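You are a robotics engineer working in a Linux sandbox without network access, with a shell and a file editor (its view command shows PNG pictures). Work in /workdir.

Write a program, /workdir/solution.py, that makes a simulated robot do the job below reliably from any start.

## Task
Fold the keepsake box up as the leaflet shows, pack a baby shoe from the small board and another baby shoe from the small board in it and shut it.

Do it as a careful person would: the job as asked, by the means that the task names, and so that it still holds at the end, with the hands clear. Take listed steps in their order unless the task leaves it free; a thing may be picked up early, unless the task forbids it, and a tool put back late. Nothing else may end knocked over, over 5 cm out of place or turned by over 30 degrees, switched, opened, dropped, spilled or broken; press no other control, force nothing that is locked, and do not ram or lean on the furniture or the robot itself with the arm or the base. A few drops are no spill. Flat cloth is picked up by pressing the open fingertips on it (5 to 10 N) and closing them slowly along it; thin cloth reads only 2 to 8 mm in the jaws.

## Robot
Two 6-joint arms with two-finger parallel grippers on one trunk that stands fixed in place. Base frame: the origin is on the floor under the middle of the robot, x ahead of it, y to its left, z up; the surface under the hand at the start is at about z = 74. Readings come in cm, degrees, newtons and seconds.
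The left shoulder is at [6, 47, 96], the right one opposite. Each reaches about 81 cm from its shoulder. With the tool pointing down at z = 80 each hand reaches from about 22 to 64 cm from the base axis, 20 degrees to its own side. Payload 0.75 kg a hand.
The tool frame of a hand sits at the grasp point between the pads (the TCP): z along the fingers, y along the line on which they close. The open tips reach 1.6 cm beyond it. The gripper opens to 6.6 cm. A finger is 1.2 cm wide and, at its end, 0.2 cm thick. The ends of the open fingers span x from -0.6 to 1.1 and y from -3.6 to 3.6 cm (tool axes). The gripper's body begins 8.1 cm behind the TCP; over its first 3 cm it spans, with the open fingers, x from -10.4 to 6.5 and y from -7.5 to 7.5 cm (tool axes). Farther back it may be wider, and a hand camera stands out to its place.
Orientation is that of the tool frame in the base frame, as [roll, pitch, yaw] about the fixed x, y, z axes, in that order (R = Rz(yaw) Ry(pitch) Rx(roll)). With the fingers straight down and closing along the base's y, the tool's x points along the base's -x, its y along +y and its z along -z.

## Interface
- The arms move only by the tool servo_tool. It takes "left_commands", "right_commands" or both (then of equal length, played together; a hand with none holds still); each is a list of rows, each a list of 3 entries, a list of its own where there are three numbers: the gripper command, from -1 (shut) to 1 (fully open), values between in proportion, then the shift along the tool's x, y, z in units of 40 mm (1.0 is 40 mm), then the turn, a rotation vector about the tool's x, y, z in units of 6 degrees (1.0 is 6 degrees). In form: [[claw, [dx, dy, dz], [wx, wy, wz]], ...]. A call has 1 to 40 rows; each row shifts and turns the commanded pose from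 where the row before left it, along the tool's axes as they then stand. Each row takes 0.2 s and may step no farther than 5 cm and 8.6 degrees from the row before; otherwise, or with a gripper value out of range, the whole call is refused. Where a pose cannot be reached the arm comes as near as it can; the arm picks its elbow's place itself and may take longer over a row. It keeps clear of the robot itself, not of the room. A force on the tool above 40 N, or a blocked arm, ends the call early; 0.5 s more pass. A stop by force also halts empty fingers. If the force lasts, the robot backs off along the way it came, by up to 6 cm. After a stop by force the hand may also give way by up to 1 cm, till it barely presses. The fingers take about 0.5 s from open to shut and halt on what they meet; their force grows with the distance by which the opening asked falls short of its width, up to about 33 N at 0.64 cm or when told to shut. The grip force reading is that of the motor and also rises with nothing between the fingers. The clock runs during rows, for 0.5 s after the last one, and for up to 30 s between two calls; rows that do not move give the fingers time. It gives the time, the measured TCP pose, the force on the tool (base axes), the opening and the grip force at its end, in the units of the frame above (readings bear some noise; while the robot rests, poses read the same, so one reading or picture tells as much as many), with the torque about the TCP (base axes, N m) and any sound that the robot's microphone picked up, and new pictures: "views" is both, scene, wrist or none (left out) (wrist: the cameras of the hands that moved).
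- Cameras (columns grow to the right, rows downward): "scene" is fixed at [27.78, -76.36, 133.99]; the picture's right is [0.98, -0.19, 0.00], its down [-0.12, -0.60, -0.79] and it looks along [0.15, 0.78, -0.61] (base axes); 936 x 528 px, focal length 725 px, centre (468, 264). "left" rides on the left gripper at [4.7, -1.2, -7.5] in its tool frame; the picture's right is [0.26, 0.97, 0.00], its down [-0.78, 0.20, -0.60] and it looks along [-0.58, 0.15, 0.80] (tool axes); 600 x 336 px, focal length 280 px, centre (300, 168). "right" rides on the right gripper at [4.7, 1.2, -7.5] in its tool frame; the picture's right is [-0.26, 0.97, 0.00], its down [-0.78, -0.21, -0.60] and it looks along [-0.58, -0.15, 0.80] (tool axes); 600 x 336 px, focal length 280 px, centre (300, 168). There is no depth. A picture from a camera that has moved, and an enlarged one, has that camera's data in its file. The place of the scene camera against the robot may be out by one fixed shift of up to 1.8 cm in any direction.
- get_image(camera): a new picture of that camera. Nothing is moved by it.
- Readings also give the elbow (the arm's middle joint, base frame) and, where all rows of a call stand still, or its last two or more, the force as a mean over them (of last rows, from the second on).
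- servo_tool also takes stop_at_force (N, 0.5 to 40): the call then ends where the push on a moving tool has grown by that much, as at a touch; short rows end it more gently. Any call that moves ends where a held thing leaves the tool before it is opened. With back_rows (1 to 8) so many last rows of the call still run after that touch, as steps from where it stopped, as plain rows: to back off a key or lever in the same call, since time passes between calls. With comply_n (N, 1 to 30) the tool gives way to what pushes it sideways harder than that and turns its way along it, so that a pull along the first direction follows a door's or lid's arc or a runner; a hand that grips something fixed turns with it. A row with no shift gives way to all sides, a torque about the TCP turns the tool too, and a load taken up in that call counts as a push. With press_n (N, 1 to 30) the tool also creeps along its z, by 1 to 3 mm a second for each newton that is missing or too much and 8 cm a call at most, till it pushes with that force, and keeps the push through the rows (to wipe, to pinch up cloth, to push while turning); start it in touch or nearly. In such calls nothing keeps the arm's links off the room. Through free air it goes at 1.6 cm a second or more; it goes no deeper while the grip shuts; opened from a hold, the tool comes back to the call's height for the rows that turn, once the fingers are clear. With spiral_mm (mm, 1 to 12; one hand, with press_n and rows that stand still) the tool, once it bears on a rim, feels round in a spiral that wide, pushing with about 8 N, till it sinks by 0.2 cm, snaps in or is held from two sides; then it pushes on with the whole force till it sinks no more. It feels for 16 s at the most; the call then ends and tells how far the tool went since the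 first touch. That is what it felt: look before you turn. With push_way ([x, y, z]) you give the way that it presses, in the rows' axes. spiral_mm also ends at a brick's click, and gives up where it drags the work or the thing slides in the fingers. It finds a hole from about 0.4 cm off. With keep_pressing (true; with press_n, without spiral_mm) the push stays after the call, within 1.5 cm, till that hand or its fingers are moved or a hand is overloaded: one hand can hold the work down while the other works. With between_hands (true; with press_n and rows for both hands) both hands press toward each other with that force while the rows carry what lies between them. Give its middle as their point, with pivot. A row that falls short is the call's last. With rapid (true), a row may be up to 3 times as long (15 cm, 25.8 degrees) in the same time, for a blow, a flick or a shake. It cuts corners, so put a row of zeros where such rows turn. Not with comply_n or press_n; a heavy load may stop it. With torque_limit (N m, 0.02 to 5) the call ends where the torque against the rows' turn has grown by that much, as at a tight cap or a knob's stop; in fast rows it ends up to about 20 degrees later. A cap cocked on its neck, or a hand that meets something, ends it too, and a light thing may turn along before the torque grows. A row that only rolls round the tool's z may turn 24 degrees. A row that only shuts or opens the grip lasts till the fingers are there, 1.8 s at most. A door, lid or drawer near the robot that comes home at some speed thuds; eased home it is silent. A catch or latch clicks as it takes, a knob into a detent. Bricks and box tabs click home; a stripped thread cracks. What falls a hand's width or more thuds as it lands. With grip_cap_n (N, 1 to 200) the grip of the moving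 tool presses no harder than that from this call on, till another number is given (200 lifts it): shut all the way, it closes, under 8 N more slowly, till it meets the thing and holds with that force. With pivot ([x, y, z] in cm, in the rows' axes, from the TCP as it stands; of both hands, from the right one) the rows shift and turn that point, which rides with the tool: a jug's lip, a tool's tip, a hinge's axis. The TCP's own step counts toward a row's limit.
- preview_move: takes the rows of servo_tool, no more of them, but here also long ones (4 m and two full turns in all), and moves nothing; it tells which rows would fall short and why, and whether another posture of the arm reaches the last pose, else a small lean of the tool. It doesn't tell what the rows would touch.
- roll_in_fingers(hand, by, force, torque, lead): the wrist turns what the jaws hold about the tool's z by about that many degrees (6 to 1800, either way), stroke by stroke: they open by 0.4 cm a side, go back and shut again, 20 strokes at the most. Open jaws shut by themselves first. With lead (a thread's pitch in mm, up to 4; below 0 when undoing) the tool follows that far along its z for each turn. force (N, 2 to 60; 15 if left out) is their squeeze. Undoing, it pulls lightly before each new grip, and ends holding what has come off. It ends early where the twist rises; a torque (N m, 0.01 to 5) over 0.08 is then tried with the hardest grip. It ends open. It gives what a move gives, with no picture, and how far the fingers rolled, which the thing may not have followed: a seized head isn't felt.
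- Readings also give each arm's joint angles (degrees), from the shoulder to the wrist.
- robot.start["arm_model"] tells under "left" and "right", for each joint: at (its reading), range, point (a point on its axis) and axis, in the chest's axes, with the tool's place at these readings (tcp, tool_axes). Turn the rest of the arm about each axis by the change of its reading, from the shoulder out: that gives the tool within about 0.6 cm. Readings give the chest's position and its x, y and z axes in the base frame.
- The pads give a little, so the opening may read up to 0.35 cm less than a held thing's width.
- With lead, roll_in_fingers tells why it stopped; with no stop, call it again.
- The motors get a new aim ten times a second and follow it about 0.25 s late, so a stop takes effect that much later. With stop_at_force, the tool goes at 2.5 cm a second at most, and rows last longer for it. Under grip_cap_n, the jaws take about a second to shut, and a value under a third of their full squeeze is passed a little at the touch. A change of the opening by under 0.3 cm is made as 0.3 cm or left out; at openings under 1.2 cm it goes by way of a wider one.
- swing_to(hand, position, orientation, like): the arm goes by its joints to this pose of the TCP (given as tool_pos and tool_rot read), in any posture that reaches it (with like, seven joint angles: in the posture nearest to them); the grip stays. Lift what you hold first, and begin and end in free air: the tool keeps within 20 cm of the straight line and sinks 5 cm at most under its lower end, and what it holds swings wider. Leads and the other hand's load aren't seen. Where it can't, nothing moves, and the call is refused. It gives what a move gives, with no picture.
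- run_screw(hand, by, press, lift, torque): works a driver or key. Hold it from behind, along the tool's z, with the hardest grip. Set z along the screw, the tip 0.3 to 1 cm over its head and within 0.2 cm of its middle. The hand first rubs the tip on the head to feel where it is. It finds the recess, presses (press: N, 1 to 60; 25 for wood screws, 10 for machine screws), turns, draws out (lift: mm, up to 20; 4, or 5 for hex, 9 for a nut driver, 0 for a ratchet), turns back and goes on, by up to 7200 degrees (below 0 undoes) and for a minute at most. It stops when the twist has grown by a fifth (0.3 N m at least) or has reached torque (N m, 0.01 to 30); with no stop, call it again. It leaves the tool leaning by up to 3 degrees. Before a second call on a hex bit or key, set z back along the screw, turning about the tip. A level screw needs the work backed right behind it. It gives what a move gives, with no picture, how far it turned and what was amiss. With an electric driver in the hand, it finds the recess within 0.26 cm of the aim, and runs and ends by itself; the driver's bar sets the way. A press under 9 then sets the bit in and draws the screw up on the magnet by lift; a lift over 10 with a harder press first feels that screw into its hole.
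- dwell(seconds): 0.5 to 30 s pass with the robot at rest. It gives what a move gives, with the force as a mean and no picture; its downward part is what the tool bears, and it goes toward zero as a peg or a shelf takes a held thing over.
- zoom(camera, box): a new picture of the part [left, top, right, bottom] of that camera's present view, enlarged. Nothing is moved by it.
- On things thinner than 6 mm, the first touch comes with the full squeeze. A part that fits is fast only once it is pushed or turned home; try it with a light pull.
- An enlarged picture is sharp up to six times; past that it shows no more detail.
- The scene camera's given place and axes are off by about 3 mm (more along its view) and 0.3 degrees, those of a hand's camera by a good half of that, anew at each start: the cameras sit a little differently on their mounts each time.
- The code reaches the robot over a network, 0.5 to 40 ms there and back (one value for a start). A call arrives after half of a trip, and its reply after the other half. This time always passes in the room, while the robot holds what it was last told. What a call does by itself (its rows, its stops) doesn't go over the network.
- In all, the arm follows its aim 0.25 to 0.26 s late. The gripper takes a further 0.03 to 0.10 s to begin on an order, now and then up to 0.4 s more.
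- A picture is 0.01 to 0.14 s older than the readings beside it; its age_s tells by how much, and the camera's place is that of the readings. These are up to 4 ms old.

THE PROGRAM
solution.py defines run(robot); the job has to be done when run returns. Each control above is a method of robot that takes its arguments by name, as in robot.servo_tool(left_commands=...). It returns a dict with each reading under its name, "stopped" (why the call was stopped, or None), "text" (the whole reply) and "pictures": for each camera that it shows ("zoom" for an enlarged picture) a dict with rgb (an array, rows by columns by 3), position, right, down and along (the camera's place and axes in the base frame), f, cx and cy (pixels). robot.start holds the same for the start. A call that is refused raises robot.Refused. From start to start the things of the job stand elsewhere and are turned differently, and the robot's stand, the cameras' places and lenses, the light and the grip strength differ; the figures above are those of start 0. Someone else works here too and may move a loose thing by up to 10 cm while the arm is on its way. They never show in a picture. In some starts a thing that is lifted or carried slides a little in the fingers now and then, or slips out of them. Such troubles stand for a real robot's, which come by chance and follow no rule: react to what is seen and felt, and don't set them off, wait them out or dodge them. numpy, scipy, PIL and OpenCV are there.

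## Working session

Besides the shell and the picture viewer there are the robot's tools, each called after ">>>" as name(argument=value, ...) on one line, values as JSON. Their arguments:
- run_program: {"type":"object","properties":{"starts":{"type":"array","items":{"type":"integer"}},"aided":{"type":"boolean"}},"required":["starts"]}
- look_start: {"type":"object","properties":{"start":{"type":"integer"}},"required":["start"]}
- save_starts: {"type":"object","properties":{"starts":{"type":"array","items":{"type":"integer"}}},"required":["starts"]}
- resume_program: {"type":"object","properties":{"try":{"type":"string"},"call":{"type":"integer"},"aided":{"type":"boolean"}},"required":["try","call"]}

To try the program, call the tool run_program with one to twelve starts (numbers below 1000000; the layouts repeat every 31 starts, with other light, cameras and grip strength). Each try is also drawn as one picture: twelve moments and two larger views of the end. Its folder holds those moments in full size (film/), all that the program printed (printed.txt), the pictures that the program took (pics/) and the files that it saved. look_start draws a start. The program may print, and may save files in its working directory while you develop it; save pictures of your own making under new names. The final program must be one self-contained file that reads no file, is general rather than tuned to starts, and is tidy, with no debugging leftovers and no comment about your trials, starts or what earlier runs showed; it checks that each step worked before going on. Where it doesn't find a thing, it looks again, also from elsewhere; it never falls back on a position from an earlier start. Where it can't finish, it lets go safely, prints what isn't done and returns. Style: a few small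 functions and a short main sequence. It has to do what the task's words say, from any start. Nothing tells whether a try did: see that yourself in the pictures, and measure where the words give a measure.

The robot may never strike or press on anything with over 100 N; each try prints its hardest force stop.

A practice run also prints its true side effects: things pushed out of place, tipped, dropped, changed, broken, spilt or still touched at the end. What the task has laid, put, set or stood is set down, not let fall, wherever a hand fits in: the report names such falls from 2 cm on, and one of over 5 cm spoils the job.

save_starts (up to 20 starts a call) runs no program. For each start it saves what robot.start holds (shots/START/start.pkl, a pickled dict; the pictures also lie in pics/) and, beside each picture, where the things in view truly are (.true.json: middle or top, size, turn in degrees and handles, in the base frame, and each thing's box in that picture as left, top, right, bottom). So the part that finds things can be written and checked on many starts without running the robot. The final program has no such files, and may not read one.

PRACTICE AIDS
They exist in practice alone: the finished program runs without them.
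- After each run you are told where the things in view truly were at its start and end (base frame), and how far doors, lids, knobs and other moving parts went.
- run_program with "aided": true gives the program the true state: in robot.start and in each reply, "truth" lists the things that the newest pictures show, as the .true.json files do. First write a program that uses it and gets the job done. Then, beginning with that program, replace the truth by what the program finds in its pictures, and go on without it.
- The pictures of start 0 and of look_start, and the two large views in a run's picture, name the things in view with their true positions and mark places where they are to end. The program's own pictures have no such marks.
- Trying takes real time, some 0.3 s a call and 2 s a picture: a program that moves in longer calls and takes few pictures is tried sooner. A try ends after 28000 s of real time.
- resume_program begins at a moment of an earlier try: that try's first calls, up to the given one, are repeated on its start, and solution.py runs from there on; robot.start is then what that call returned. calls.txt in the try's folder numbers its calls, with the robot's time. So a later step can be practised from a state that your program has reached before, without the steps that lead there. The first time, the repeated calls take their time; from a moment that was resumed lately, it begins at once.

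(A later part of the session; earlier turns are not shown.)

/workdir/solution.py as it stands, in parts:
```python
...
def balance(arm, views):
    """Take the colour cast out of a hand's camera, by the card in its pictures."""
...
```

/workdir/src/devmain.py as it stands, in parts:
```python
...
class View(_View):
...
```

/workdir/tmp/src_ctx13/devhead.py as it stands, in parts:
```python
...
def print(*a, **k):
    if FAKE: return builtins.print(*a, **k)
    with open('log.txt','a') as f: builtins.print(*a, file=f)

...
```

View /workdir/tmp/s127.png

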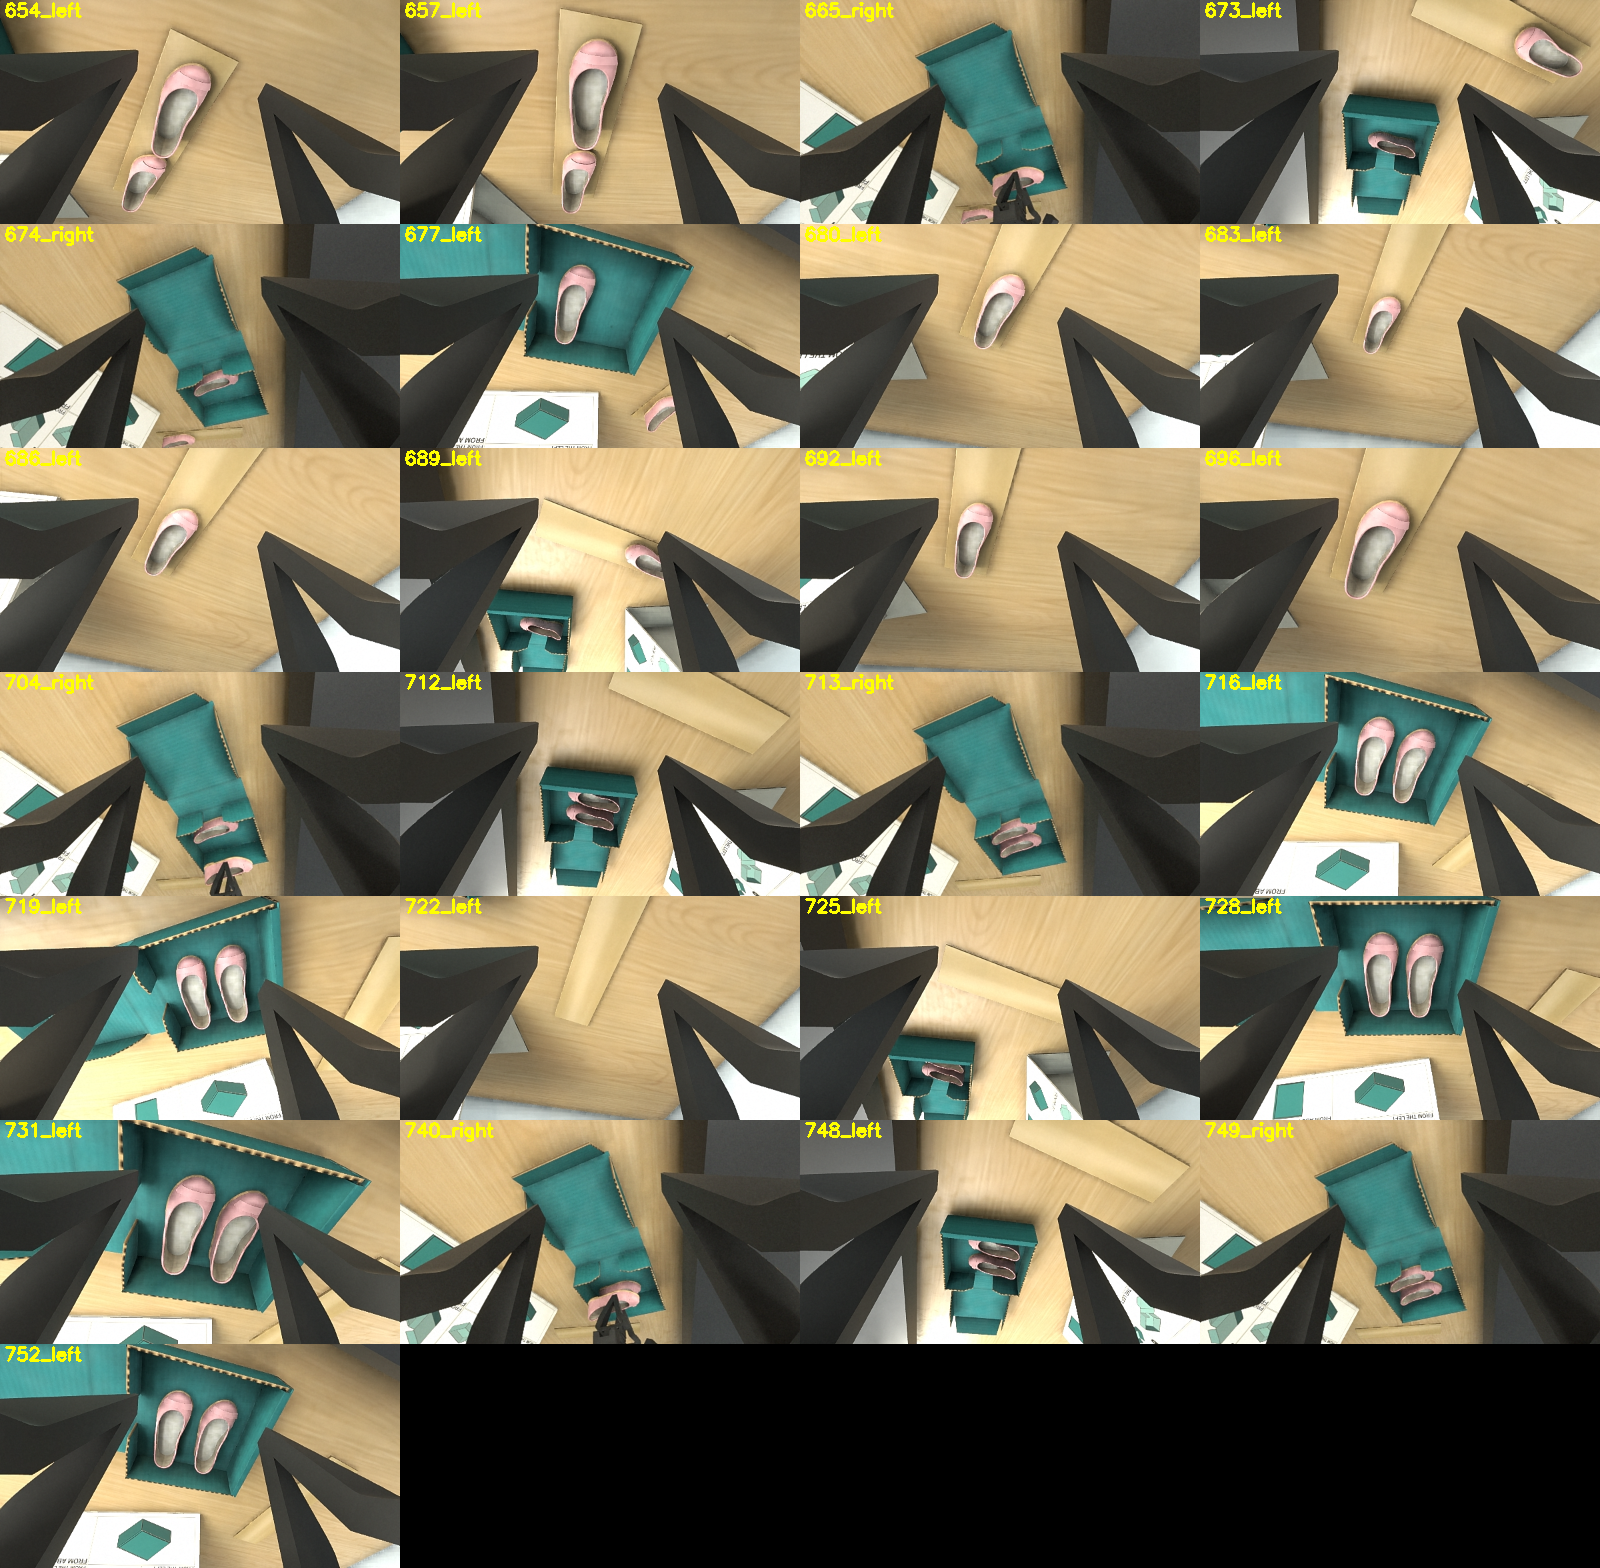

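View /workdir/tmp/s145.png

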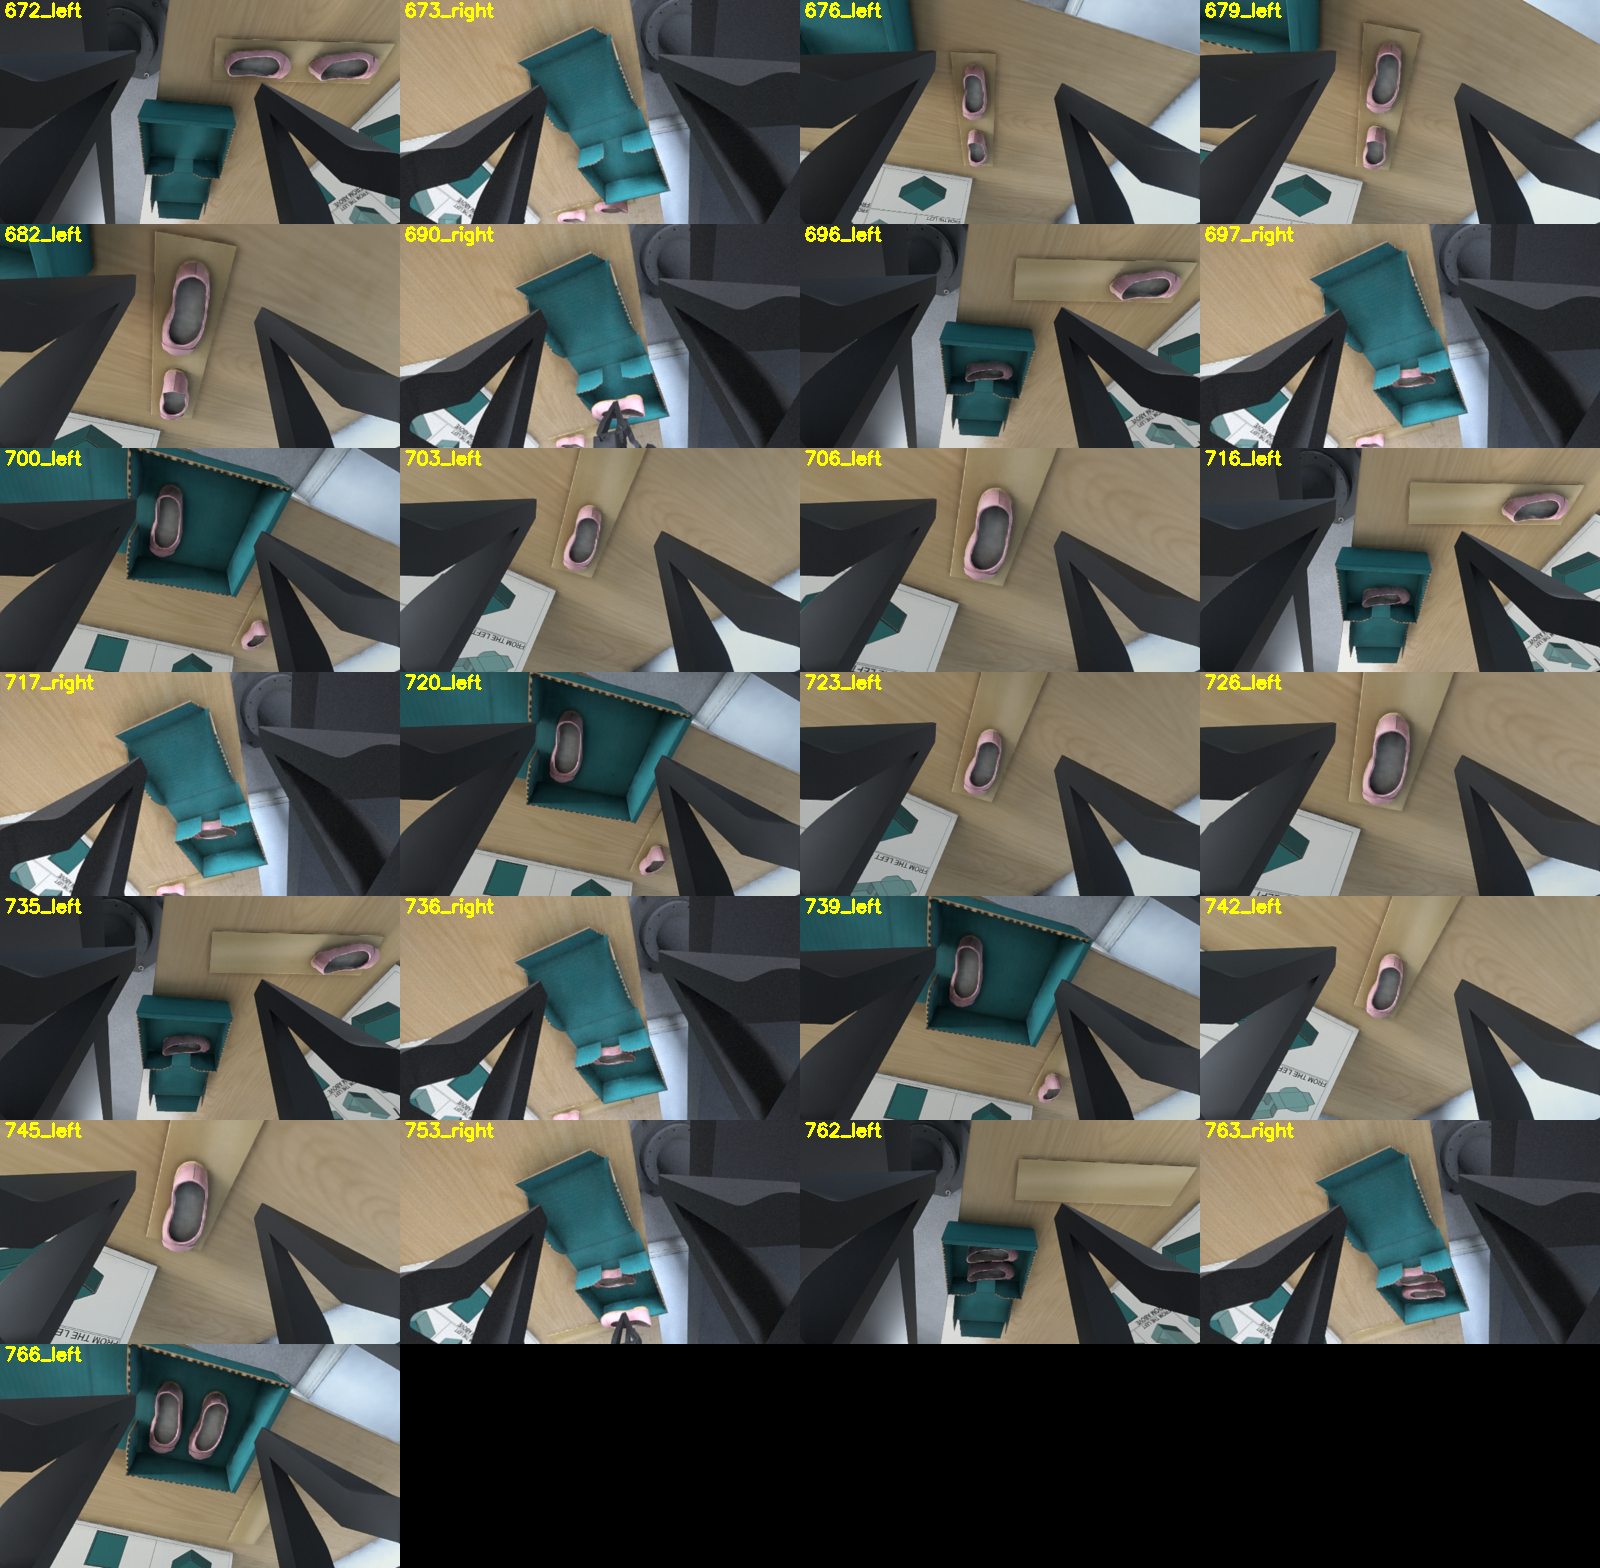

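```bash
cd /workdir && sed -n 1,30p solution.py; sed -n 130,280p solution.py; sed -n 365,408p solution.py; sed -n 545,672p solution.py; sed -n 818,848p solution.py; cat dev/b.sh; ls dev; ls -ld --time-style=full-iso runs/09[1-6]* | awk '{print $7,$9}' | sed -n '1p;12,20p;$p'; ls -l --time-style=full-iso tmp/final_096.py
```

```text
"""Fold the keepsake box, pack two baby shoes into it and shut it.

A model of the box (its place and the angle of each crease) is fitted to the hand cameras' pictures before and after
every step. The flat blank also serves to calibrate the arms. One hand holds the box while the other folds; a step
that has not worked is repeated. Lengths are in cm, angles in degrees and forces in N.
"""
from contextlib import suppress
from functools import lru_cache

import cv2
import numpy as np
from scipy.ndimage import map_coordinates
from scipy.spatial.transform import Rotation

X, Y, UP = np.eye(3)
TABLE = 74.0
OPEN = 6.6
TIP = np.array([0.3, 0, 1.6])                    # middle of the shut fingertips, tool frame
LAG = np.array([.25, .48, .41, .14, .1, .25])    # degrees by which friction holds each joint back
GIVE = np.array([.7, .2, .28, .7, .42, 2.])      # degrees by which each joint yields per N m
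JOINTS = [0, 1, 3, 4, 5, 6]


class Failure(Exception):
    """A step of the job could not be completed."""


# ---------------------------------------------------------------- geometry

def unit(v):
        return min(tries, key=lambda t: (t[1] > .05, t[0][4] < 0, abs(t[0][3])))


class Arm:
    """Queues the rows of one arm, with allowance for its joint offsets, friction and give."""

    def __init__(self, rig, side):
        self.rig, self.side = rig, side
        self.sign = 1 if side == 'left' else -1
        self.chain = Chain(rig.start, side)
        self.offsets, self.mount = np.zeros((2, 6))
        self.gains = np.ones(3)     # of the camera's red, green and blue
        self.width = self.reading('grip_width')
        self.free = True
        self.reset()

    def reset(self):
        self.way, self.bend, self.load, self.lead = np.zeros(6), np.zeros(6), np.zeros(3), np.zeros(3)
        self.aim, self.wanted, self.rows = self.joints(), None, []

    def reading(self, name):
        return self.rig.last[f'{self.side}_{name}']

    def joints(self):
        """Joint readings, refined by the finer reading of the TCP."""
        q = np.array(self.reading('joint angles'))[JOINTS]
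        T, J = self.chain.jacobian(q)
        J, error = J[:3], self.reading('tool_pos') - T[:3, 3]
        return q + np.degrees(J.T @ np.linalg.solve(J @ J.T + 10 * np.eye(3), error))

    def pose(self):
        return self.chain.forward(self.joints() + self.offsets)

    def goal(self):
        return self.chain.forward(self.aim + self.offsets)

    def command(self):
        lag = LAG + [0, .008 * self.aim[1], 0, 0, 0, 0]
        return self.chain.forward(self.aim + self.bend + lag * self.way)

    def row(self, q, load, width):
        T, J = self.chain.jacobian(q)
        bend = GIVE * (J.T @ np.r_[load, np.cross(T[:3, :3] @ TIP, load)]) / 100
        before, q = self.command(), q - self.offsets
        self.way = np.clip(self.way + (q + bend - self.aim - self.bend) / .06, -1, 1)
        self.aim, self.bend, self.load, self.width = q, bend, load, width
        after = self.command()
        count = int(np.max(np.divide(gap(before, after), [4.8, 8.4]))) + 1
        for i in range(count):
            D = np.linalg.inv(blend(before, after, i / count)) @ blend(before, after, (i + 1) / count)
            self.rows.append([min(1., 2 * width / OPEN - 1), (D[:3, 3] / 4).tolist(), (rotvec(D[:3, :3]) / 6).tolist()])

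    def to(self, G, load=None, width=None, step=2.5, turn=5, rows=1):
        """Queue a straight move; load is the force that the fingertips exert at its end."""
        A, load0, width0 = self.goal(), self.load, self.width
        load = load0 if load is None else load * np.ones(3)
        width = width0 if width is None else width
        distance, angle = gap(A, G)
        count = max(rows, int(max(distance / step, angle / turn, np.linalg.norm(load - load0) / 4)) + 1)
        for s in np.arange(1, count + 1) / count:
            q, miss = self.chain.inverse(blend(A, G, s), self.aim + self.offsets)
            if miss > .5:
                raise Failure(f'the {self.side} hand cannot reach {np.round(G[:3, 3])}')
            self.row(q, load0 + s * (load - load0), width0 + s * (width - width0))
        return self

    def shift(self, by, **how):
        return self.to(pose(by) @ self.goal(), **how)

    def stay(self, **how):
        return self.to(self.goal(), **how)

    def swing(self, G, width=None):
        """Queue a move by the joints through free air."""
        q0, (q1, miss) = self.aim + self.offsets, self.chain.solve(G)
        if miss > .5:
            raise Failure(f'the {self.side} hand cannot reach {np.round(G[:3, 3])}')
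        path = np.linspace(q0, q1, 21)
        poses = [self.chain.forward(q) for q in path]
        steps = np.array([gap(a, b) for a, b in zip(poses, poses[1:])]) / [3.2, 6]
        cost = np.r_[0, np.cumsum(np.maximum(steps.max(1), np.abs(q1 - q0).max() / 160 + 1e-6))]
        for c in np.linspace(0, cost[-1], int(cost[-1]) + 2)[1:]:
            s = np.interp(c, cost, np.linspace(0, 1, 21))
            self.row(q0 + s * (q1 - q0), np.zeros(3), self.width if width is None else width)
        return self

    def follow(self, G, axes=np.eye(3), **how):
        """Queue a move to G against a load; what is missing along the given axes is made up in the next moves."""
        self.free, self.wanted = False, (G, axes)
        return self.to(pose(self.lead) @ G, **how)

    def settle(self):
        """Take note of where the last move has ended."""
        if self.wanted:
            (G, axes), self.wanted = self.wanted, None
            miss = apply(G, TIP) - apply(self.pose(), TIP)
            self.lead = np.clip((self.lead + .7 * miss) @ np.transpose(axes), -1.2, 1.2) @ axes
        elif self.free and not self.load.any():
            self.aim = self.joints()

    def go(self, **options):
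        return self.rig.go(**options)


class Rig:
    """Both arms and the cameras."""

    def __init__(self, robot):
        self.robot = robot
        self.start = self.last = robot.start
        self.clicks = 0
        self.left, self.right = self.arms = Arm(self, 'left'), Arm(self, 'right')

    def go(self, **options):
        """Play the queued rows of both arms together; False if they ended because a held thing left the jaws."""
        moving = [arm for arm in self.arms if arm.rows]
        count = max(len(arm.rows) for arm in moving)
        rows = {}
        for arm in moving:
            still = [arm.rows[-1][0], [0, 0, 0], [0, 0, 0]]
            rows[f'{arm.side}_commands'], arm.rows = arm.rows + [still] * (count - len(arm.rows)), []
        for i in range(0, count, 40):
            self.heed(self.robot.servo_tool(**{key: r[i:i + 40] for key, r in rows.items()}, **options))
            trouble = self.last['stopped'] or 'would meet' in self.last['text'] and 'an arm was in the way'
            if trouble:
                for arm in moving:
                    arm.reset()
                if 'left the tool' in trouble:
                    return False
                raise Failure(f'a move was stopped: {trouble}')
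        for arm in moving:
            arm.settle()
        return True

    def heed(self, reply):
        self.last = reply
        self.clicks += reply['text'].count('click')

    def wait(self, seconds):
        self.heed(self.robot.dwell(seconds=seconds))

    def picture(self, camera):
        return self.robot.get_image(camera=camera)['pictures'][camera]


# ---------------------------------------------------------------- the box
# Flat blank, base in the middle: x leads to the far side wall, y to the front wall.

CARD = 0.3




class View:
    """One picture, sorted by colour, with the pose of its camera."""

    def __init__(self, picture, arm=None):
        self.focal, self.centre = picture['f'], np.array([picture['cx'], picture['cy']]) - .5
        axes = np.column_stack([picture['right'], picture['down'], picture['along']])
        self.camera = self.told = pose(picture['position'], Rotation.from_matrix(axes).as_matrix())
        self.rgb = cv2.GaussianBlur(picture['rgb'].astype(np.float32), (0, 0), .7)
        self.sort(arm.gains if arm else 1)
        if arm:
            self.arm, self.joints = arm, arm.joints()
            self.camera = self.corrected(arm.offsets, arm.mount)

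    def sort(self, gains):
        """Tell the card, the table and the shoes apart."""
        red, green, blue = cv2.split(self.rgb * np.float32(gains))
        total = red + green + blue + 30
        self.green, yellow = (green - red) / total, (green - blue) / total
        self.card = self.green > .09
        self.wood = (yellow - self.green > .065) & (yellow > .04) | (total > 690) & (self.green < .02)
        self.pink = (self.green + .6 * yellow < -.035) & (self.green > -.16) & (yellow < .045) & (total > 150)
        votes = self.card - self.wood.astype(np.float32)
        self.votes = cv2.resize(votes, None, fx=.5, fy=.5, interpolation=cv2.INTER_AREA)

    def corrected(self, offsets, mount):
        """The pose of a hand camera, given the errors of the arm's joints and of the camera's mount."""
        forward = self.arm.chain.forward
        return forward(self.joints + offsets) @ np.linalg.inv(forward(self.joints)) @ self.told @ nudge(mount)

    def pixels(self, points, camera=None):
        camera = self.camera if camera is None else camera
        local = (points - camera[:3, 3]) @ camera[:3, :3]
        return self.focal * local[..., :2] / np.maximum(local[..., 2:], 1) + self.centre

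    def on_level(self, pixels, z):
        """Where the rays through some pixels meet the height z."""
        rays = np.insert((pixels - self.centre) / self.focal, 2, 1, axis=-1) @ self.camera[:3, :3].T
        return self.camera[:3, 3] + rays * (z - self.camera[2, 3]) / np.minimum(rays[..., 2:], -.05)

    def facing(self, F):
        """Lifts points of the flat blank to the face of a panel that is turned to the camera."""
        return CARD * UP * (F[:3, 2] @ (self.camera[:3, 3] - F[:3, 3]) > 0)
        x = x - np.linalg.solve(weighted @ J + np.eye(len(x)), weighted @ r + x)
    return x


def balance(arm, views):
    """Take the colour cast out of a hand's camera, by the card in its pictures."""
    card = np.vstack([view.rgb[view.card] for view in views])
    if len(card) > 20000:
        arm.gains = CARD_COLOUR / np.median(card / card[:, 1:2], 0)
    for view in views:
        view.sort(arm.gains)


def calibrate(box, views):
    """Find the errors of both arms' joints and camera mounts from pictures of the flat blank.

    Gives the misses, in pixels, that remain.
    """
    arms, edges = list(dict.fromkeys(view.arm for view in views)), []
    for view in views:
        seen = Box(box.place)
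        search(seen, [view], [box.place])
        edges += fit(seen, [view], slack=(1.5, 4), sure=(.01, .01, .01), reaches=(24, 16, 10, 6, 4, 3))
    start = box.place.copy()

    def misses(x):
        box.place = start + 4 * x[:3]
        for arm, errors in zip(arms, x[3:].reshape(-1, 12)):
            arm.offsets, arm.mount = 2.5 * errors[:6], .17 * errors[6:]
        frames = box.frames()
        return np.concatenate([view.misses(found, frames, view.corrected(view.arm.offsets, view.arm.mount))
                               for view, found in zip(views, edges)])

    x = np.zeros(3 + 12 * len(arms))
    for noise in (20, 5, 2, 1):
        x = descend(misses, x, noise, 2)
    return misses(x)


# ---------------------------------------------------------------- finding the box

# Poses from which the hands look at the flat blank to calibrate the arms: x, y of the left and of the right
# hand, height over the table, the side of the left camera in degrees from x, and the lean away from it.
SURVEY = [(36, 16, -26, 21, 90, 0), (44, 11, -20, 11, 60, -15), (28, 10, -19, 12, 150, -5),
          (35, 10, -19, 22, 195, 12), (39, 9, -19, 14, 245, -5)]


def hand_views(rig):
    """Pictures from the hands that are not at work."""
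    rig.wait(.5)
    return [View(rig.picture(arm.side), arm) for arm in rig.arms if arm.free and not arm.load.any()]


def spot_box(view):
    """The flat blank as the scene camera sees it, or None."""
    rows, columns = np.nonzero(view.card)
    points = view.on_level(np.column_stack([columns, rows]), TABLE)
    points = points[(np.abs(points[:, 0] - 40) < 25) & (np.abs(points[:, 1] + 5) < 45)]
    if len(points) < 1500:
        return None
    box, middle = Box([0, 0, 0]), np.median(points, 0)
    search(box, [view], [[*(middle + rot(yaw * UP) @ (5 * Y))[:2], yaw] for yaw in range(-60, 61, 30)])
    return box


def survey(rig):
    """Look at the flat blank from all round with both hands."""
    views = []
    for x, *across, height, azimuth, lean in SURVEY:
        for arm, y in zip(rig.arms, across):
            side = rot(arm.sign * azimuth * UP) @ X
            arm.swing(tool([x, y, TABLE + height], leaning(-side, lean, side)), OPEN)
        rig.go()
        views += hand_views(rig)
    return views


def find_box(rig):
    """Find the flat blank, and calibrate the arms on it."""
    view = View(rig.start['pictures']['scene'])
    for _ in range(4):
        box, views = spot_box(view), survey(rig)
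        for arm in rig.arms:
            balance(arm, [view for view in views if view.arm is arm])
        box = box or spot_box(views[0]) or spot_box(views[1])
        if box:
            misses = calibrate(box, views)
            for arm in rig.arms:
                arm.reset()
            if len(misses) > 400 and np.mean(np.abs(misses) < 2) > .8:
                return box
        view = View(rig.picture('scene'))
    raise Failure('the flat box was not found')


def park(arm, box, aside=0):
    """Queue a move to the arm's own side, from where its camera overlooks the box."""
    x, y, _ = box.place
    y = np.clip(y + 24, 14, 30) if arm.side == 'left' else np.clip(y - 33, -40, -26)
    return arm.swing(tool([np.clip(x - 4, 29, 42), y, TABLE + 21] + aside * np.ones(3), frame(-UP, arm.sign * Y)), OPEN)


def look(rig, box, *names):
    """Measure where the box stands and how far its creases are folded; the named ones have just been worked on."""
    views = hand_views(rig)
    search(box, views, [box.place])
    for _ in range(2):
        for name in names:
            sweep(box, views, name)
        search(box, views, [box.place])
        raised = [name for name, angle in box.angles.items() if name not in box.locked
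                  and (angle < 30 < box.angles[PANELS[name][0]] if name in EARS else angle > 3)]
        edges = fit(box, views, raised)
        if not names:
            break
    if sum(len(points) for found in edges for _, points, _, _ in found) < 60:
        raise Failure('the box is not to be seen')


def confirm(rig, box):
    """Look at the box, which should be where it was last seen."""
    before = box.frame()
    look(rig, box)
    distance, angle = gap(before, box.frame())
    if distance > 2 or angle > 8:
        raise Failure('the box has been moved')




def insist(rig, box, action, done, what, tries=8):
    """Repeat an action until the pictures show that it has worked."""
    for count in range(tries):
        try:
            action(count)
        except Failure:
            let_go(rig)
        if done():
            return
    raise Failure(what)


# ---------------------------------------------------------------- folding

# Stages of raising a panel: its angle; tilt, roll and yaw of the hand; push toward the crease; how far
# the fingertip is in from the edge and along it; and the number of moves.
WALK_UNDER = [(0, 4, 0, 11, 8, 0, 0, 0), (.6, 4, 0, 11, 8, 0, 0, 1), (1.15, 4, 24, 11, 8, 0, 0, 5),
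              (1.15, 10, 24, -9, 8, 0, 0, 2), (1.15, 10, 4, -9, 8, 0, 0, 4), (1.15, 10, 4, 11, 8, 0, 0, 2),
              (1.15, 14, 24, 11, 8, 0, 0, 4), (2.6, 14, 24, 0, 8, 0, 0, 2)]
LIFT = [(21, 17, 18, 0, 6, 0, 0, 4), (35, 17, 18, 0, 5, 0, 0, 2)]
SWING_UP = LIFT + [(55, 15, 20, 0, 2, .4, 0, 2), (90, 3, 24, 0, 0, 1, 1.2, 3)]
FLAP_UP = LIFT + [(55, 19, 14, 0, 2, .4, 0, 2), (95, 22, 8, 0, 0, 1, 0, 3)]
CURL_UP = [(15, 22, 16, 0, 5, 0, 0, 3), (40, 38, 12, 0, 2, .5, 0, 4),
           (100, 25, 8, 0, 0, 1, -4, 7), (178, 25, 0, 0, 0, 1, -4.5, 8)]
NARROWING = {'flap': ([50, 110], [OPEN, 3]), 'inner': ([110, 165], [OPEN, 4])}     # angles, and the opening at each
FRONT = ('front', 'top', 'inner')
LOCKED = {'front': 90, 'top': 81, 'inner': 99, 'far wall': 90, 'near wall': 90,
          'far front ear': 90, 'near front ear': 90}

#!/bin/bash
cd /workdir; cat src/core.py src/model.py src/vision.py src/look.py src/devhead.py src/steps.py src/shoes.py src/lid.py src/devmain.py "$@" > solution.py; python3 -c "import solution"
b.sh
base.py
e1.py
e2.py
e3.py
e4.py
e5.py
e6.py
e7.py
e8.py
fake.py
final.py
fit0.py
fit1.py
geom.py
l.sh
lid.sh
load.py
mk.sh
mont.py
pinch_ear.txt
res.sh
shoecheck.py
show.py
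smoke.py
srch.py
steps_ctx6.py
t.sh
trace.py
04:27:58.867370652 runs/091_start112
04:26:31.111366951 runs/091_start123
04:54:33.923437929 runs/092_start114
05:07:59.879471923 runs/093_start114
05:10:20.935477872 runs/094_start114
05:15:23.247490623 runs/095_start114
05:46:32.123569449 runs/096_start124
05:46:10.379568532 runs/096_start125
05:46:25.355569164 runs/096_start126
05:45:53.231567809 runs/096_start127
05:46:53.399540455 runs/096_start145
-rw-r--r-- 1 agent agent 61515 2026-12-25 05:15:41.124008920 +0000 tmp/final_096.py
```

```bash
cd /workdir && cat dev/final.py dev/res.sh src/devhead.py src/devmain.py; grep -n CARD_COLOUR solution.py
cat > dev/pinkset.py <<'E'
# gathers the left camera's pictures of the shoe phase, with the gains the program would find
import glob,json,os,pickle,cv2,numpy as np,sys
sys.path.insert(0,'/workdir/tmp'); import final_096 as S
out={}
for d in sorted(glob.glob('/workdir/runs/080*')+glob.glob('/workdir/runs/091*')+glob.glob('/workdir/runs/096*')):
    fs=sorted(glob.glob(d+'/pics/*_left.png'))
    def load(f):
        j=json.load(open(f[:-3]+'json')); j['rgb']=cv2.imread(f)[...,::-1].copy(); return j
    sv=[f for f in fs if not os.path.basename(f).startswith('000')][:5]
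    views=[S.View(load(f)) for f in sv]
    class A: gains=np.ones(3)
    S.balance(A,views)
    keep=[]
    for f in fs[-45:]:
        j=load(f); a=np.array(j['along']); p=np.array(j['position'])
        if p[2]<104 and int(os.path.basename(f)[:3])>560 and a[2]<-.5: keep.append(f)
    out[d]=(A.gains,keep); print(d[-12:],np.round(A.gains,2),len(keep))
pickle.dump(out,open('/workdir/tmp/pinkset.pkl','wb'))
E
python3 dev/pinkset.py; cat runs/096_start127/pics/680_left.json
```

```text
# builds the final solution.py: the sources without the development aids
import re,ast
src=''.join(open(f'/workdir/src/{n}.py').read() for n in 'core model vision look'.split())+'\n\n'+''.join(open(f'/workdir/src/{n}.py').read() for n in 'steps shoes lid main'.split())
out=[]
for l in src.split('\n'):
    if re.match(r"\s*(log\(|note\(|keep\(|ACT =|EDGES\[|if VERB|if FAKE)",l): continue
    l=re.sub(r"; (log\(|note\(|ACT =).*$",'',l)
    l=l.replace(' or FAKE','').replace(' * (not FAKE)','')
    out.append(l)
s='\n'.join(out)
s=s.replace("        except Failure as trouble:\n","        except Failure:\n")
s=s.replace("    rig, box = setup(robot)\n","    rig = Rig(robot)\n").replace("    try:\n        for name, step in","    try:\n        box = find_box(rig)\n        for name, step in")
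s=re.sub(r"\n{4,}","\n\n\n",s).rstrip()+'\n'
s=open('/workdir/src/doc.py').read()+s
open('/workdir/solution.py','w').write(s)
t=ast.parse(s)
for i,l in enumerate(s.split('\n'),1):
    if len(l)>120 or re.search(r"FAKE|VERB|truth|RIG|log\(|note\(|keep\(|\); |pickle|open\(",l): print(i,len(l),l)
import builtins
defined={n.id for n in ast.walk(t) if isinstance(n,ast.Name) and isinstance(n.ctx,ast.Store)}|{n.name for n in ast.walk(t) if isinstance(n,(ast.FunctionDef,ast.ClassDef,ast.ExceptHandler))}|{n.arg for n in ast.walk(t) if isinstance(n,ast.arg)}|{(n.asname or n.name) for n in ast.walk(t) if isinstance(n,ast.alias)}
used={n.id for n in ast.walk(t) if isinstance(n,ast.Name) and isinstance(n.ctx,ast.Load)}|{n.attr for n in ast.walk(t) if isinstance(n,ast.Attribute)}
print('undefined',{n.id for n in ast.walk(t) if isinstance(n,ast.Name)}-defined-set(dir(builtins)),'unused',defined-used, len(s.split('\n')),'lines')
#!/bin/bash
# res.sh rundir looknumber
echo /workdir/runs/$1/look$(printf %04d $2).pkl > /workdir/tmp/resume.txt; ls $(cat /workdir/tmp/resume.txt); sed -n "$2p" /workdir/runs/$1/calls.txt | cut -c1-100; wc -l /workdir/runs/$1/calls.txt
import pickle, os, sys
VERB=FAKE=0; FORCE=['']
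np.set_printoptions(precision=1, suppress=True, linewidth=200)
NAMES={'right side':'near wall','left side':'far wall','right front ear':'near front ear','left front ear':'far front ear','right back ear':'near back ear','left back ear':'far back ear','front wall':'front','wall top':'top','inner wall':'inner','back wall':'back','lid':'lid','right lid wing':'near wing','left lid wing':'far wing','lid flap':'flap'}
OFF0 = {'left': [1.27,0.15,-0.12,-2.45,-1.14,-0.21], 'right': [-0.8,-0.15,-0.03,1.72,0.93,-2.71]}
def truth(r):
    o={}
    for t in r.get('truth') or []:
        if 'now' in t: o[NAMES[t['name'][13:]]]=t['now']
        if t['name']=='keepsake box': o['place']=[*t['centre'][:2],(t['yaw']+360)%360-180]; o['tilt']=t['tilt']
    return o
def short(o): return ' '.join(f"{''.join(w[0] for w in k.split()) if ' ' in k else k}{'g' if 'wing' in k else ''}={v:.0f}" for k,v in o.items() if k!='place' and abs(v)>.9)+f" {o.get('place')}"
RIG=[]; EDGES=[]
def log(tag,arm=None,box=None,only=None):
    r=RIG[0].last; s=''; t=truth(r)
    if only: t={k:v for k,v in t.items() if k in only or k in('place','tilt')}
    if arm: s=f"{apply(np.linalg.inv(box.frame())@arm.pose(),TIP)} F{np.array(arm.reading('ft_force'))} w{arm.reading('grip_width')}"
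    print(f"#{RIG[0].robot.n}",tag,s,short(t))
def snap(name,P=None,half=22,cam='scene'):
    rig=RIG[0]
    if (getattr(rig.robot.r,'fake',0)==1): return
    if cam!='scene': c=rig.robot.get_image(camera=cam)['pictures'][cam]
    else:
        c=rig.start['pictures'].get('scene') or dict(position=np.array([27.78,-76.36,133.99]),right=np.array([.98,-.19,0]),down=np.array([-.12,-.6,-.79]),along=np.array([.15,.78,-.61]),f=725,cx=468,cy=264); D=np.array(P)-c['position']; d=D@c['along']; x,y=D@c['right']/d*c['f']+c['cx'],D@c['down']/d*c['f']+c['cy']; w=half*c['f']/d
        c=rig.robot.zoom(camera='scene',box=[int(v) for v in (max(0,x-w),max(0,y-w*.56),min(936,x+w),min(528,y+w*.56))])['pictures']['zoom']
    cv2.imwrite(name+'.png',c['rgb'][...,::-1])
class Counted:
    def __init__(s,r): s.r=r; s.n=0; s.start=r.start; s.Refused=r.Refused; s.known={}; s.shoes=[]
    def __getattr__(s,k):
        def f(**a):
            s.n+=1; o=getattr(s.r,k)(**a); s.known.update(truth(o)); s.shoes=[(*t['centre'],(t['yaw']+180)%180-90,t['tilt']) for t in o.get('truth') or [] if t['name']=='baby shoe'] or s.shoes
            if o.get('stopped'): print('STOP',s.n,o['stopped'][:150])
            elif k=='servo_tool' and 'short' in o['text']: print('SHORT',s.n,[l for l in o['text'].split('\n') if 'short' in l][0][:200])
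            for l in o.get('text','').split('\n'):
                if any(w in l.lower() for w in ('click','sound','heard','thud','microph')): print('SOUND',s.n,l[:200])
            return o
        return f
import builtins
def print(*a, **k):
    if FAKE: return builtins.print(*a, **k)
    with open('log.txt','a') as f: builtins.print(*a, file=f)

ALL=['front', 'top', 'inner','far wall','near wall','far front ear','near front ear','far back ear','near back ear','tilt']
LID = ['back', 'lid', 'flap', 'far wing', 'near wing', 'far wall', 'near wall', 'far back ear', 'near back ear', 'tilt']
def note(*a): print(f'#{RIG[0].robot.n}',*[round(x,2) if isinstance(x,float) else x for x in a])
_View=View
class View(_View):
    def __init__(s,picture,arm=None):
        _View.__init__(s,picture,arm)
        s.raw=dict(picture,rgb=cv2.imencode('.jpg',picture['rgb'],[1,97])[1])
def keep(name,views,**k):
    pickle.dump(dict(k,views=[(v.raw,getattr(v,'arm',None) and v.arm.side,getattr(v,'joints',None)) for v in views],cal={a.side:(a.offsets,a.mount) for a in RIG[0].arms},gains={a.side:a.gains for a in RIG[0].arms},start={k:v for k,v in RIG[0].start.items() if k!='pictures'}),open(name+'.pkl','wb'))
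_hv=hand_views
def hand_views(rig): return [] if FAKE==1 else _hv(rig)
_look=look
def look(rig,box,*names):
    if FAKE==1: return
    pred=(box.place.copy(),dict(box.angles)); err=None
    try: _look(rig,box,*names)
    except Failure as e: err=e
    views,edges=EDGES; t=rig.robot.known
    keep(f'look{rig.robot.n:04d}',views,pred=pred,truth=dict(t),names=names,got=(box.place.copy(),dict(box.angles)))
    note('look',sys._getframe(1+(sys._getframe(1).f_code.co_name=='confirm')).f_code.co_name,[sum(len(e[1]) for e in E) for E in edges],box.place,'moved',box.place-pred[0],'err',box.place-t.get('place',box.place),*[f"{n}:{pred[1][n]:.0f}>{box.angles[n]:.0f}({t.get(n,-1):.0f})" for n in names],*[f"!{n}:{a:.0f}({t[n]:.0f})" for n,a in box.angles.items() if n in t and n not in names and abs(a-t[n])>6])
    if FAKE: box.place=pred[0]; box.angles.update(pred[1])
    if err: raise err
_find=find_box
def find_box(rig):
    box=spot_box(View(rig.start['pictures']['scene'])) if FAKE else _find(rig)
    RIG.append(box); return box
def setup(robot,angles=None,place=None):
    """Fresh start, or a resume with the calibration and state that the earlier try saved."""
    global FAKE
    robot=Counted(robot); resumed='scene' not in robot.start.get('pictures',{}) or robot.start['t']>0
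    if resumed:
        D=pickle.load(open(open('/workdir/tmp/resume.txt').read().strip(),'rb'))
        robot.start=dict(D['start'],**robot.start); robot.n=int(open('/workdir/tmp/resume.txt').read().strip()[-8:-4])
    rig=Rig(robot); RIG[:]=[rig]
    if resumed:
        for a in rig.arms: a.offsets,a.mount=D['cal'][a.side]; a.gains=D['gains'][a.side]
        box=Box(D['got'][0]); box.angles.update(D['got'][1]); RIG.append(box); robot.known.update(D['truth'])
    else:
        box=find_box(rig)
        if FAKE and angles: box.angles.update(angles); box.place=np.array(place,float)
    return rig,box
_shoes_in=shoes_in
def shoes_in(view,box,filled):
    shoes=_shoes_in(view,box,filled)
    if RIG:
        rig=RIG[0]; keep(f'shoe{rig.robot.n:04d}', [view], got=(box.place, dict(box.angles)), truth=dict(rig.robot.known), shoes=rig.robot.shoes)
        note('shoes', *[f"{m[:2]} {np.degrees(np.arctan(a[1] / a[0])):.0f} |" for m, a in shoes], 'true', rig.robot.shoes)
    return shoes
364:CARD_COLOUR = np.array([.476, 1, 1.024])     # red, green and blue of the card in neutral light
553:        arm.gains = CARD_COLOUR / np.median(card / card[:, 1:2], 0)
080_start100 [0.98 1.   1.05] 12
080_start101 [1.01 1.   1.02] 22
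080_start102 [0.97 1.   1.01] 12
080_start103 [0.97 1.   0.99] 12
080_start104 [0.95 1.   1.03] 20
080_start105 [1.15 1.   0.91] 0
080_start106 [1.02 1.   0.96] 24
080_start107 [0.99 1.   1.01] 17
080_start108 [1.01 1.   0.97] 15
080_start109 [0.99 1.   1.02] 14
080_start110 [1.01 1.   0.96] 12
080_start111 [0.99 1.   1.01] 16
091_start112 [0.97 1.   1.04] 25
091_start113 [0.99 1.   0.97] 14
091_start114 [0.97 1.   1.03] 30
091_start115 [0.96 1.   1.05] 21
091_start116 [1.01 1.   0.99] 20
091_start117 [1.02 1.   0.99] 15
091_start118 [1.03 1.   0.94] 17
091_start119 [0.95 1.   1.07] 20
091_start120 [0.91 1.   1.06] 13
091_start121 [0.96 1.   1.03] 19
091_start122 [1.   1.   0.97] 12
091_start123 [0.94 1.   1.06] 12
096_start124 [1.04 1.   0.96] 17
096_start125 [0.99 1.   1.04] 16
096_start126 [0.99 1.   1.03] 17
096_start127 [0.95 1.   1.05] 25
096_start128 [1.08 1.   0.97] 20
096_start129 [1.04 1.   1.01] 12
096_start130 [0.97 1.   1.02] 18
096_start131 [1.02 1.   0.97] 12
096_start132 [1.   1.   1.02] 22
096_start133 [1.   1.   0.96] 15
096_start134 [0.97 1.   1.06] 14
096_start145 [1.04 1.   0.96] 24
{"position": [38.69, 27.56, 98.59], "right": [-0.2736, 0.9615, 0.028], "down": [0.782, 0.2053, 0.5885], "along": [0.5601, 0.1829, -0.808], "f": 279.8, "cx": 300.0, "cy": 168.0, "age_s": 0.024}
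```

```bash
cd /workdir && cat > dev/pinkshow.py <<'E'
import glob,json,os,pickle,cv2,numpy as np,sys
D=pickle.load(open('/workdir/tmp/pinkset.pkl','rb'))
def feats(f,g):
    rgb=cv2.GaussianBlur(cv2.imread(f)[...,::-1].astype(np.float32),(0,0),.7)*np.float32(g)
    r,gr,b=cv2.split(rgb); t=r+gr+b+30
    return rgb,(gr-r)/t,(gr-b)/t,t
def old(G,Yl,t): return (G+.6*Yl<-.035)&(G>-.16)&(Yl<.045)&(t>150)
if __name__=='__main__':
    d='/workdir/runs/096_start127'; g=D[d][0]; ims=[]
    for n in (657,677,680,683,686,692,716,719,752):
        f=f'{d}/pics/{n}_left.png'; rgb,G,Yl,t=feats(f,g); m=old(G,Yl,t)
        im=cv2.imread(f); im[m]=(255,0,0); im=im[:260,150:480]; ims.append(cv2.resize(im,None,fx=1.5,fy=1.5))
    cv2.imwrite('/workdir/tmp/a.png',np.vstack([np.hstack(ims[i:i+3]) for i in range(0,9,3)]))
    rgb,G,Yl,t=feats(f'{d}/pics/680_left.png',g)
    for y,x in ((88,315),(95,325),(105,300),(130,322),(150,268),(180,280),(140,295),(40,330),(250,350),(100,450)): print(y,x,rgb[y,x].round(),G[y,x].round(3),Yl[y,x].round(3),(G+.6*Yl)[y,x].round(3))
E
python3 dev/pinkshow.py
```

```text
88 315 [240. 216. 224.] -0.034 -0.011 -0.04
95 325 [217. 175. 184.] -0.069 -0.014 -0.078
105 300 [93. 88. 84.] -0.017 0.016 -0.008
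130 322 [98. 89. 64.] -0.034 0.088 0.019
150 268 [157. 141. 144.] -0.033 -0.005 -0.036
180 280 [169. 167. 150.] -0.004 0.032 0.015
140 295 [197. 206. 199.] 0.014 0.01 0.02
40 330 [242. 227. 177.] -0.022 0.074 0.023
250 350 [207. 187. 142.] -0.036 0.08 0.012
100 450 [209. 188. 143.] -0.037 0.079 0.011
```

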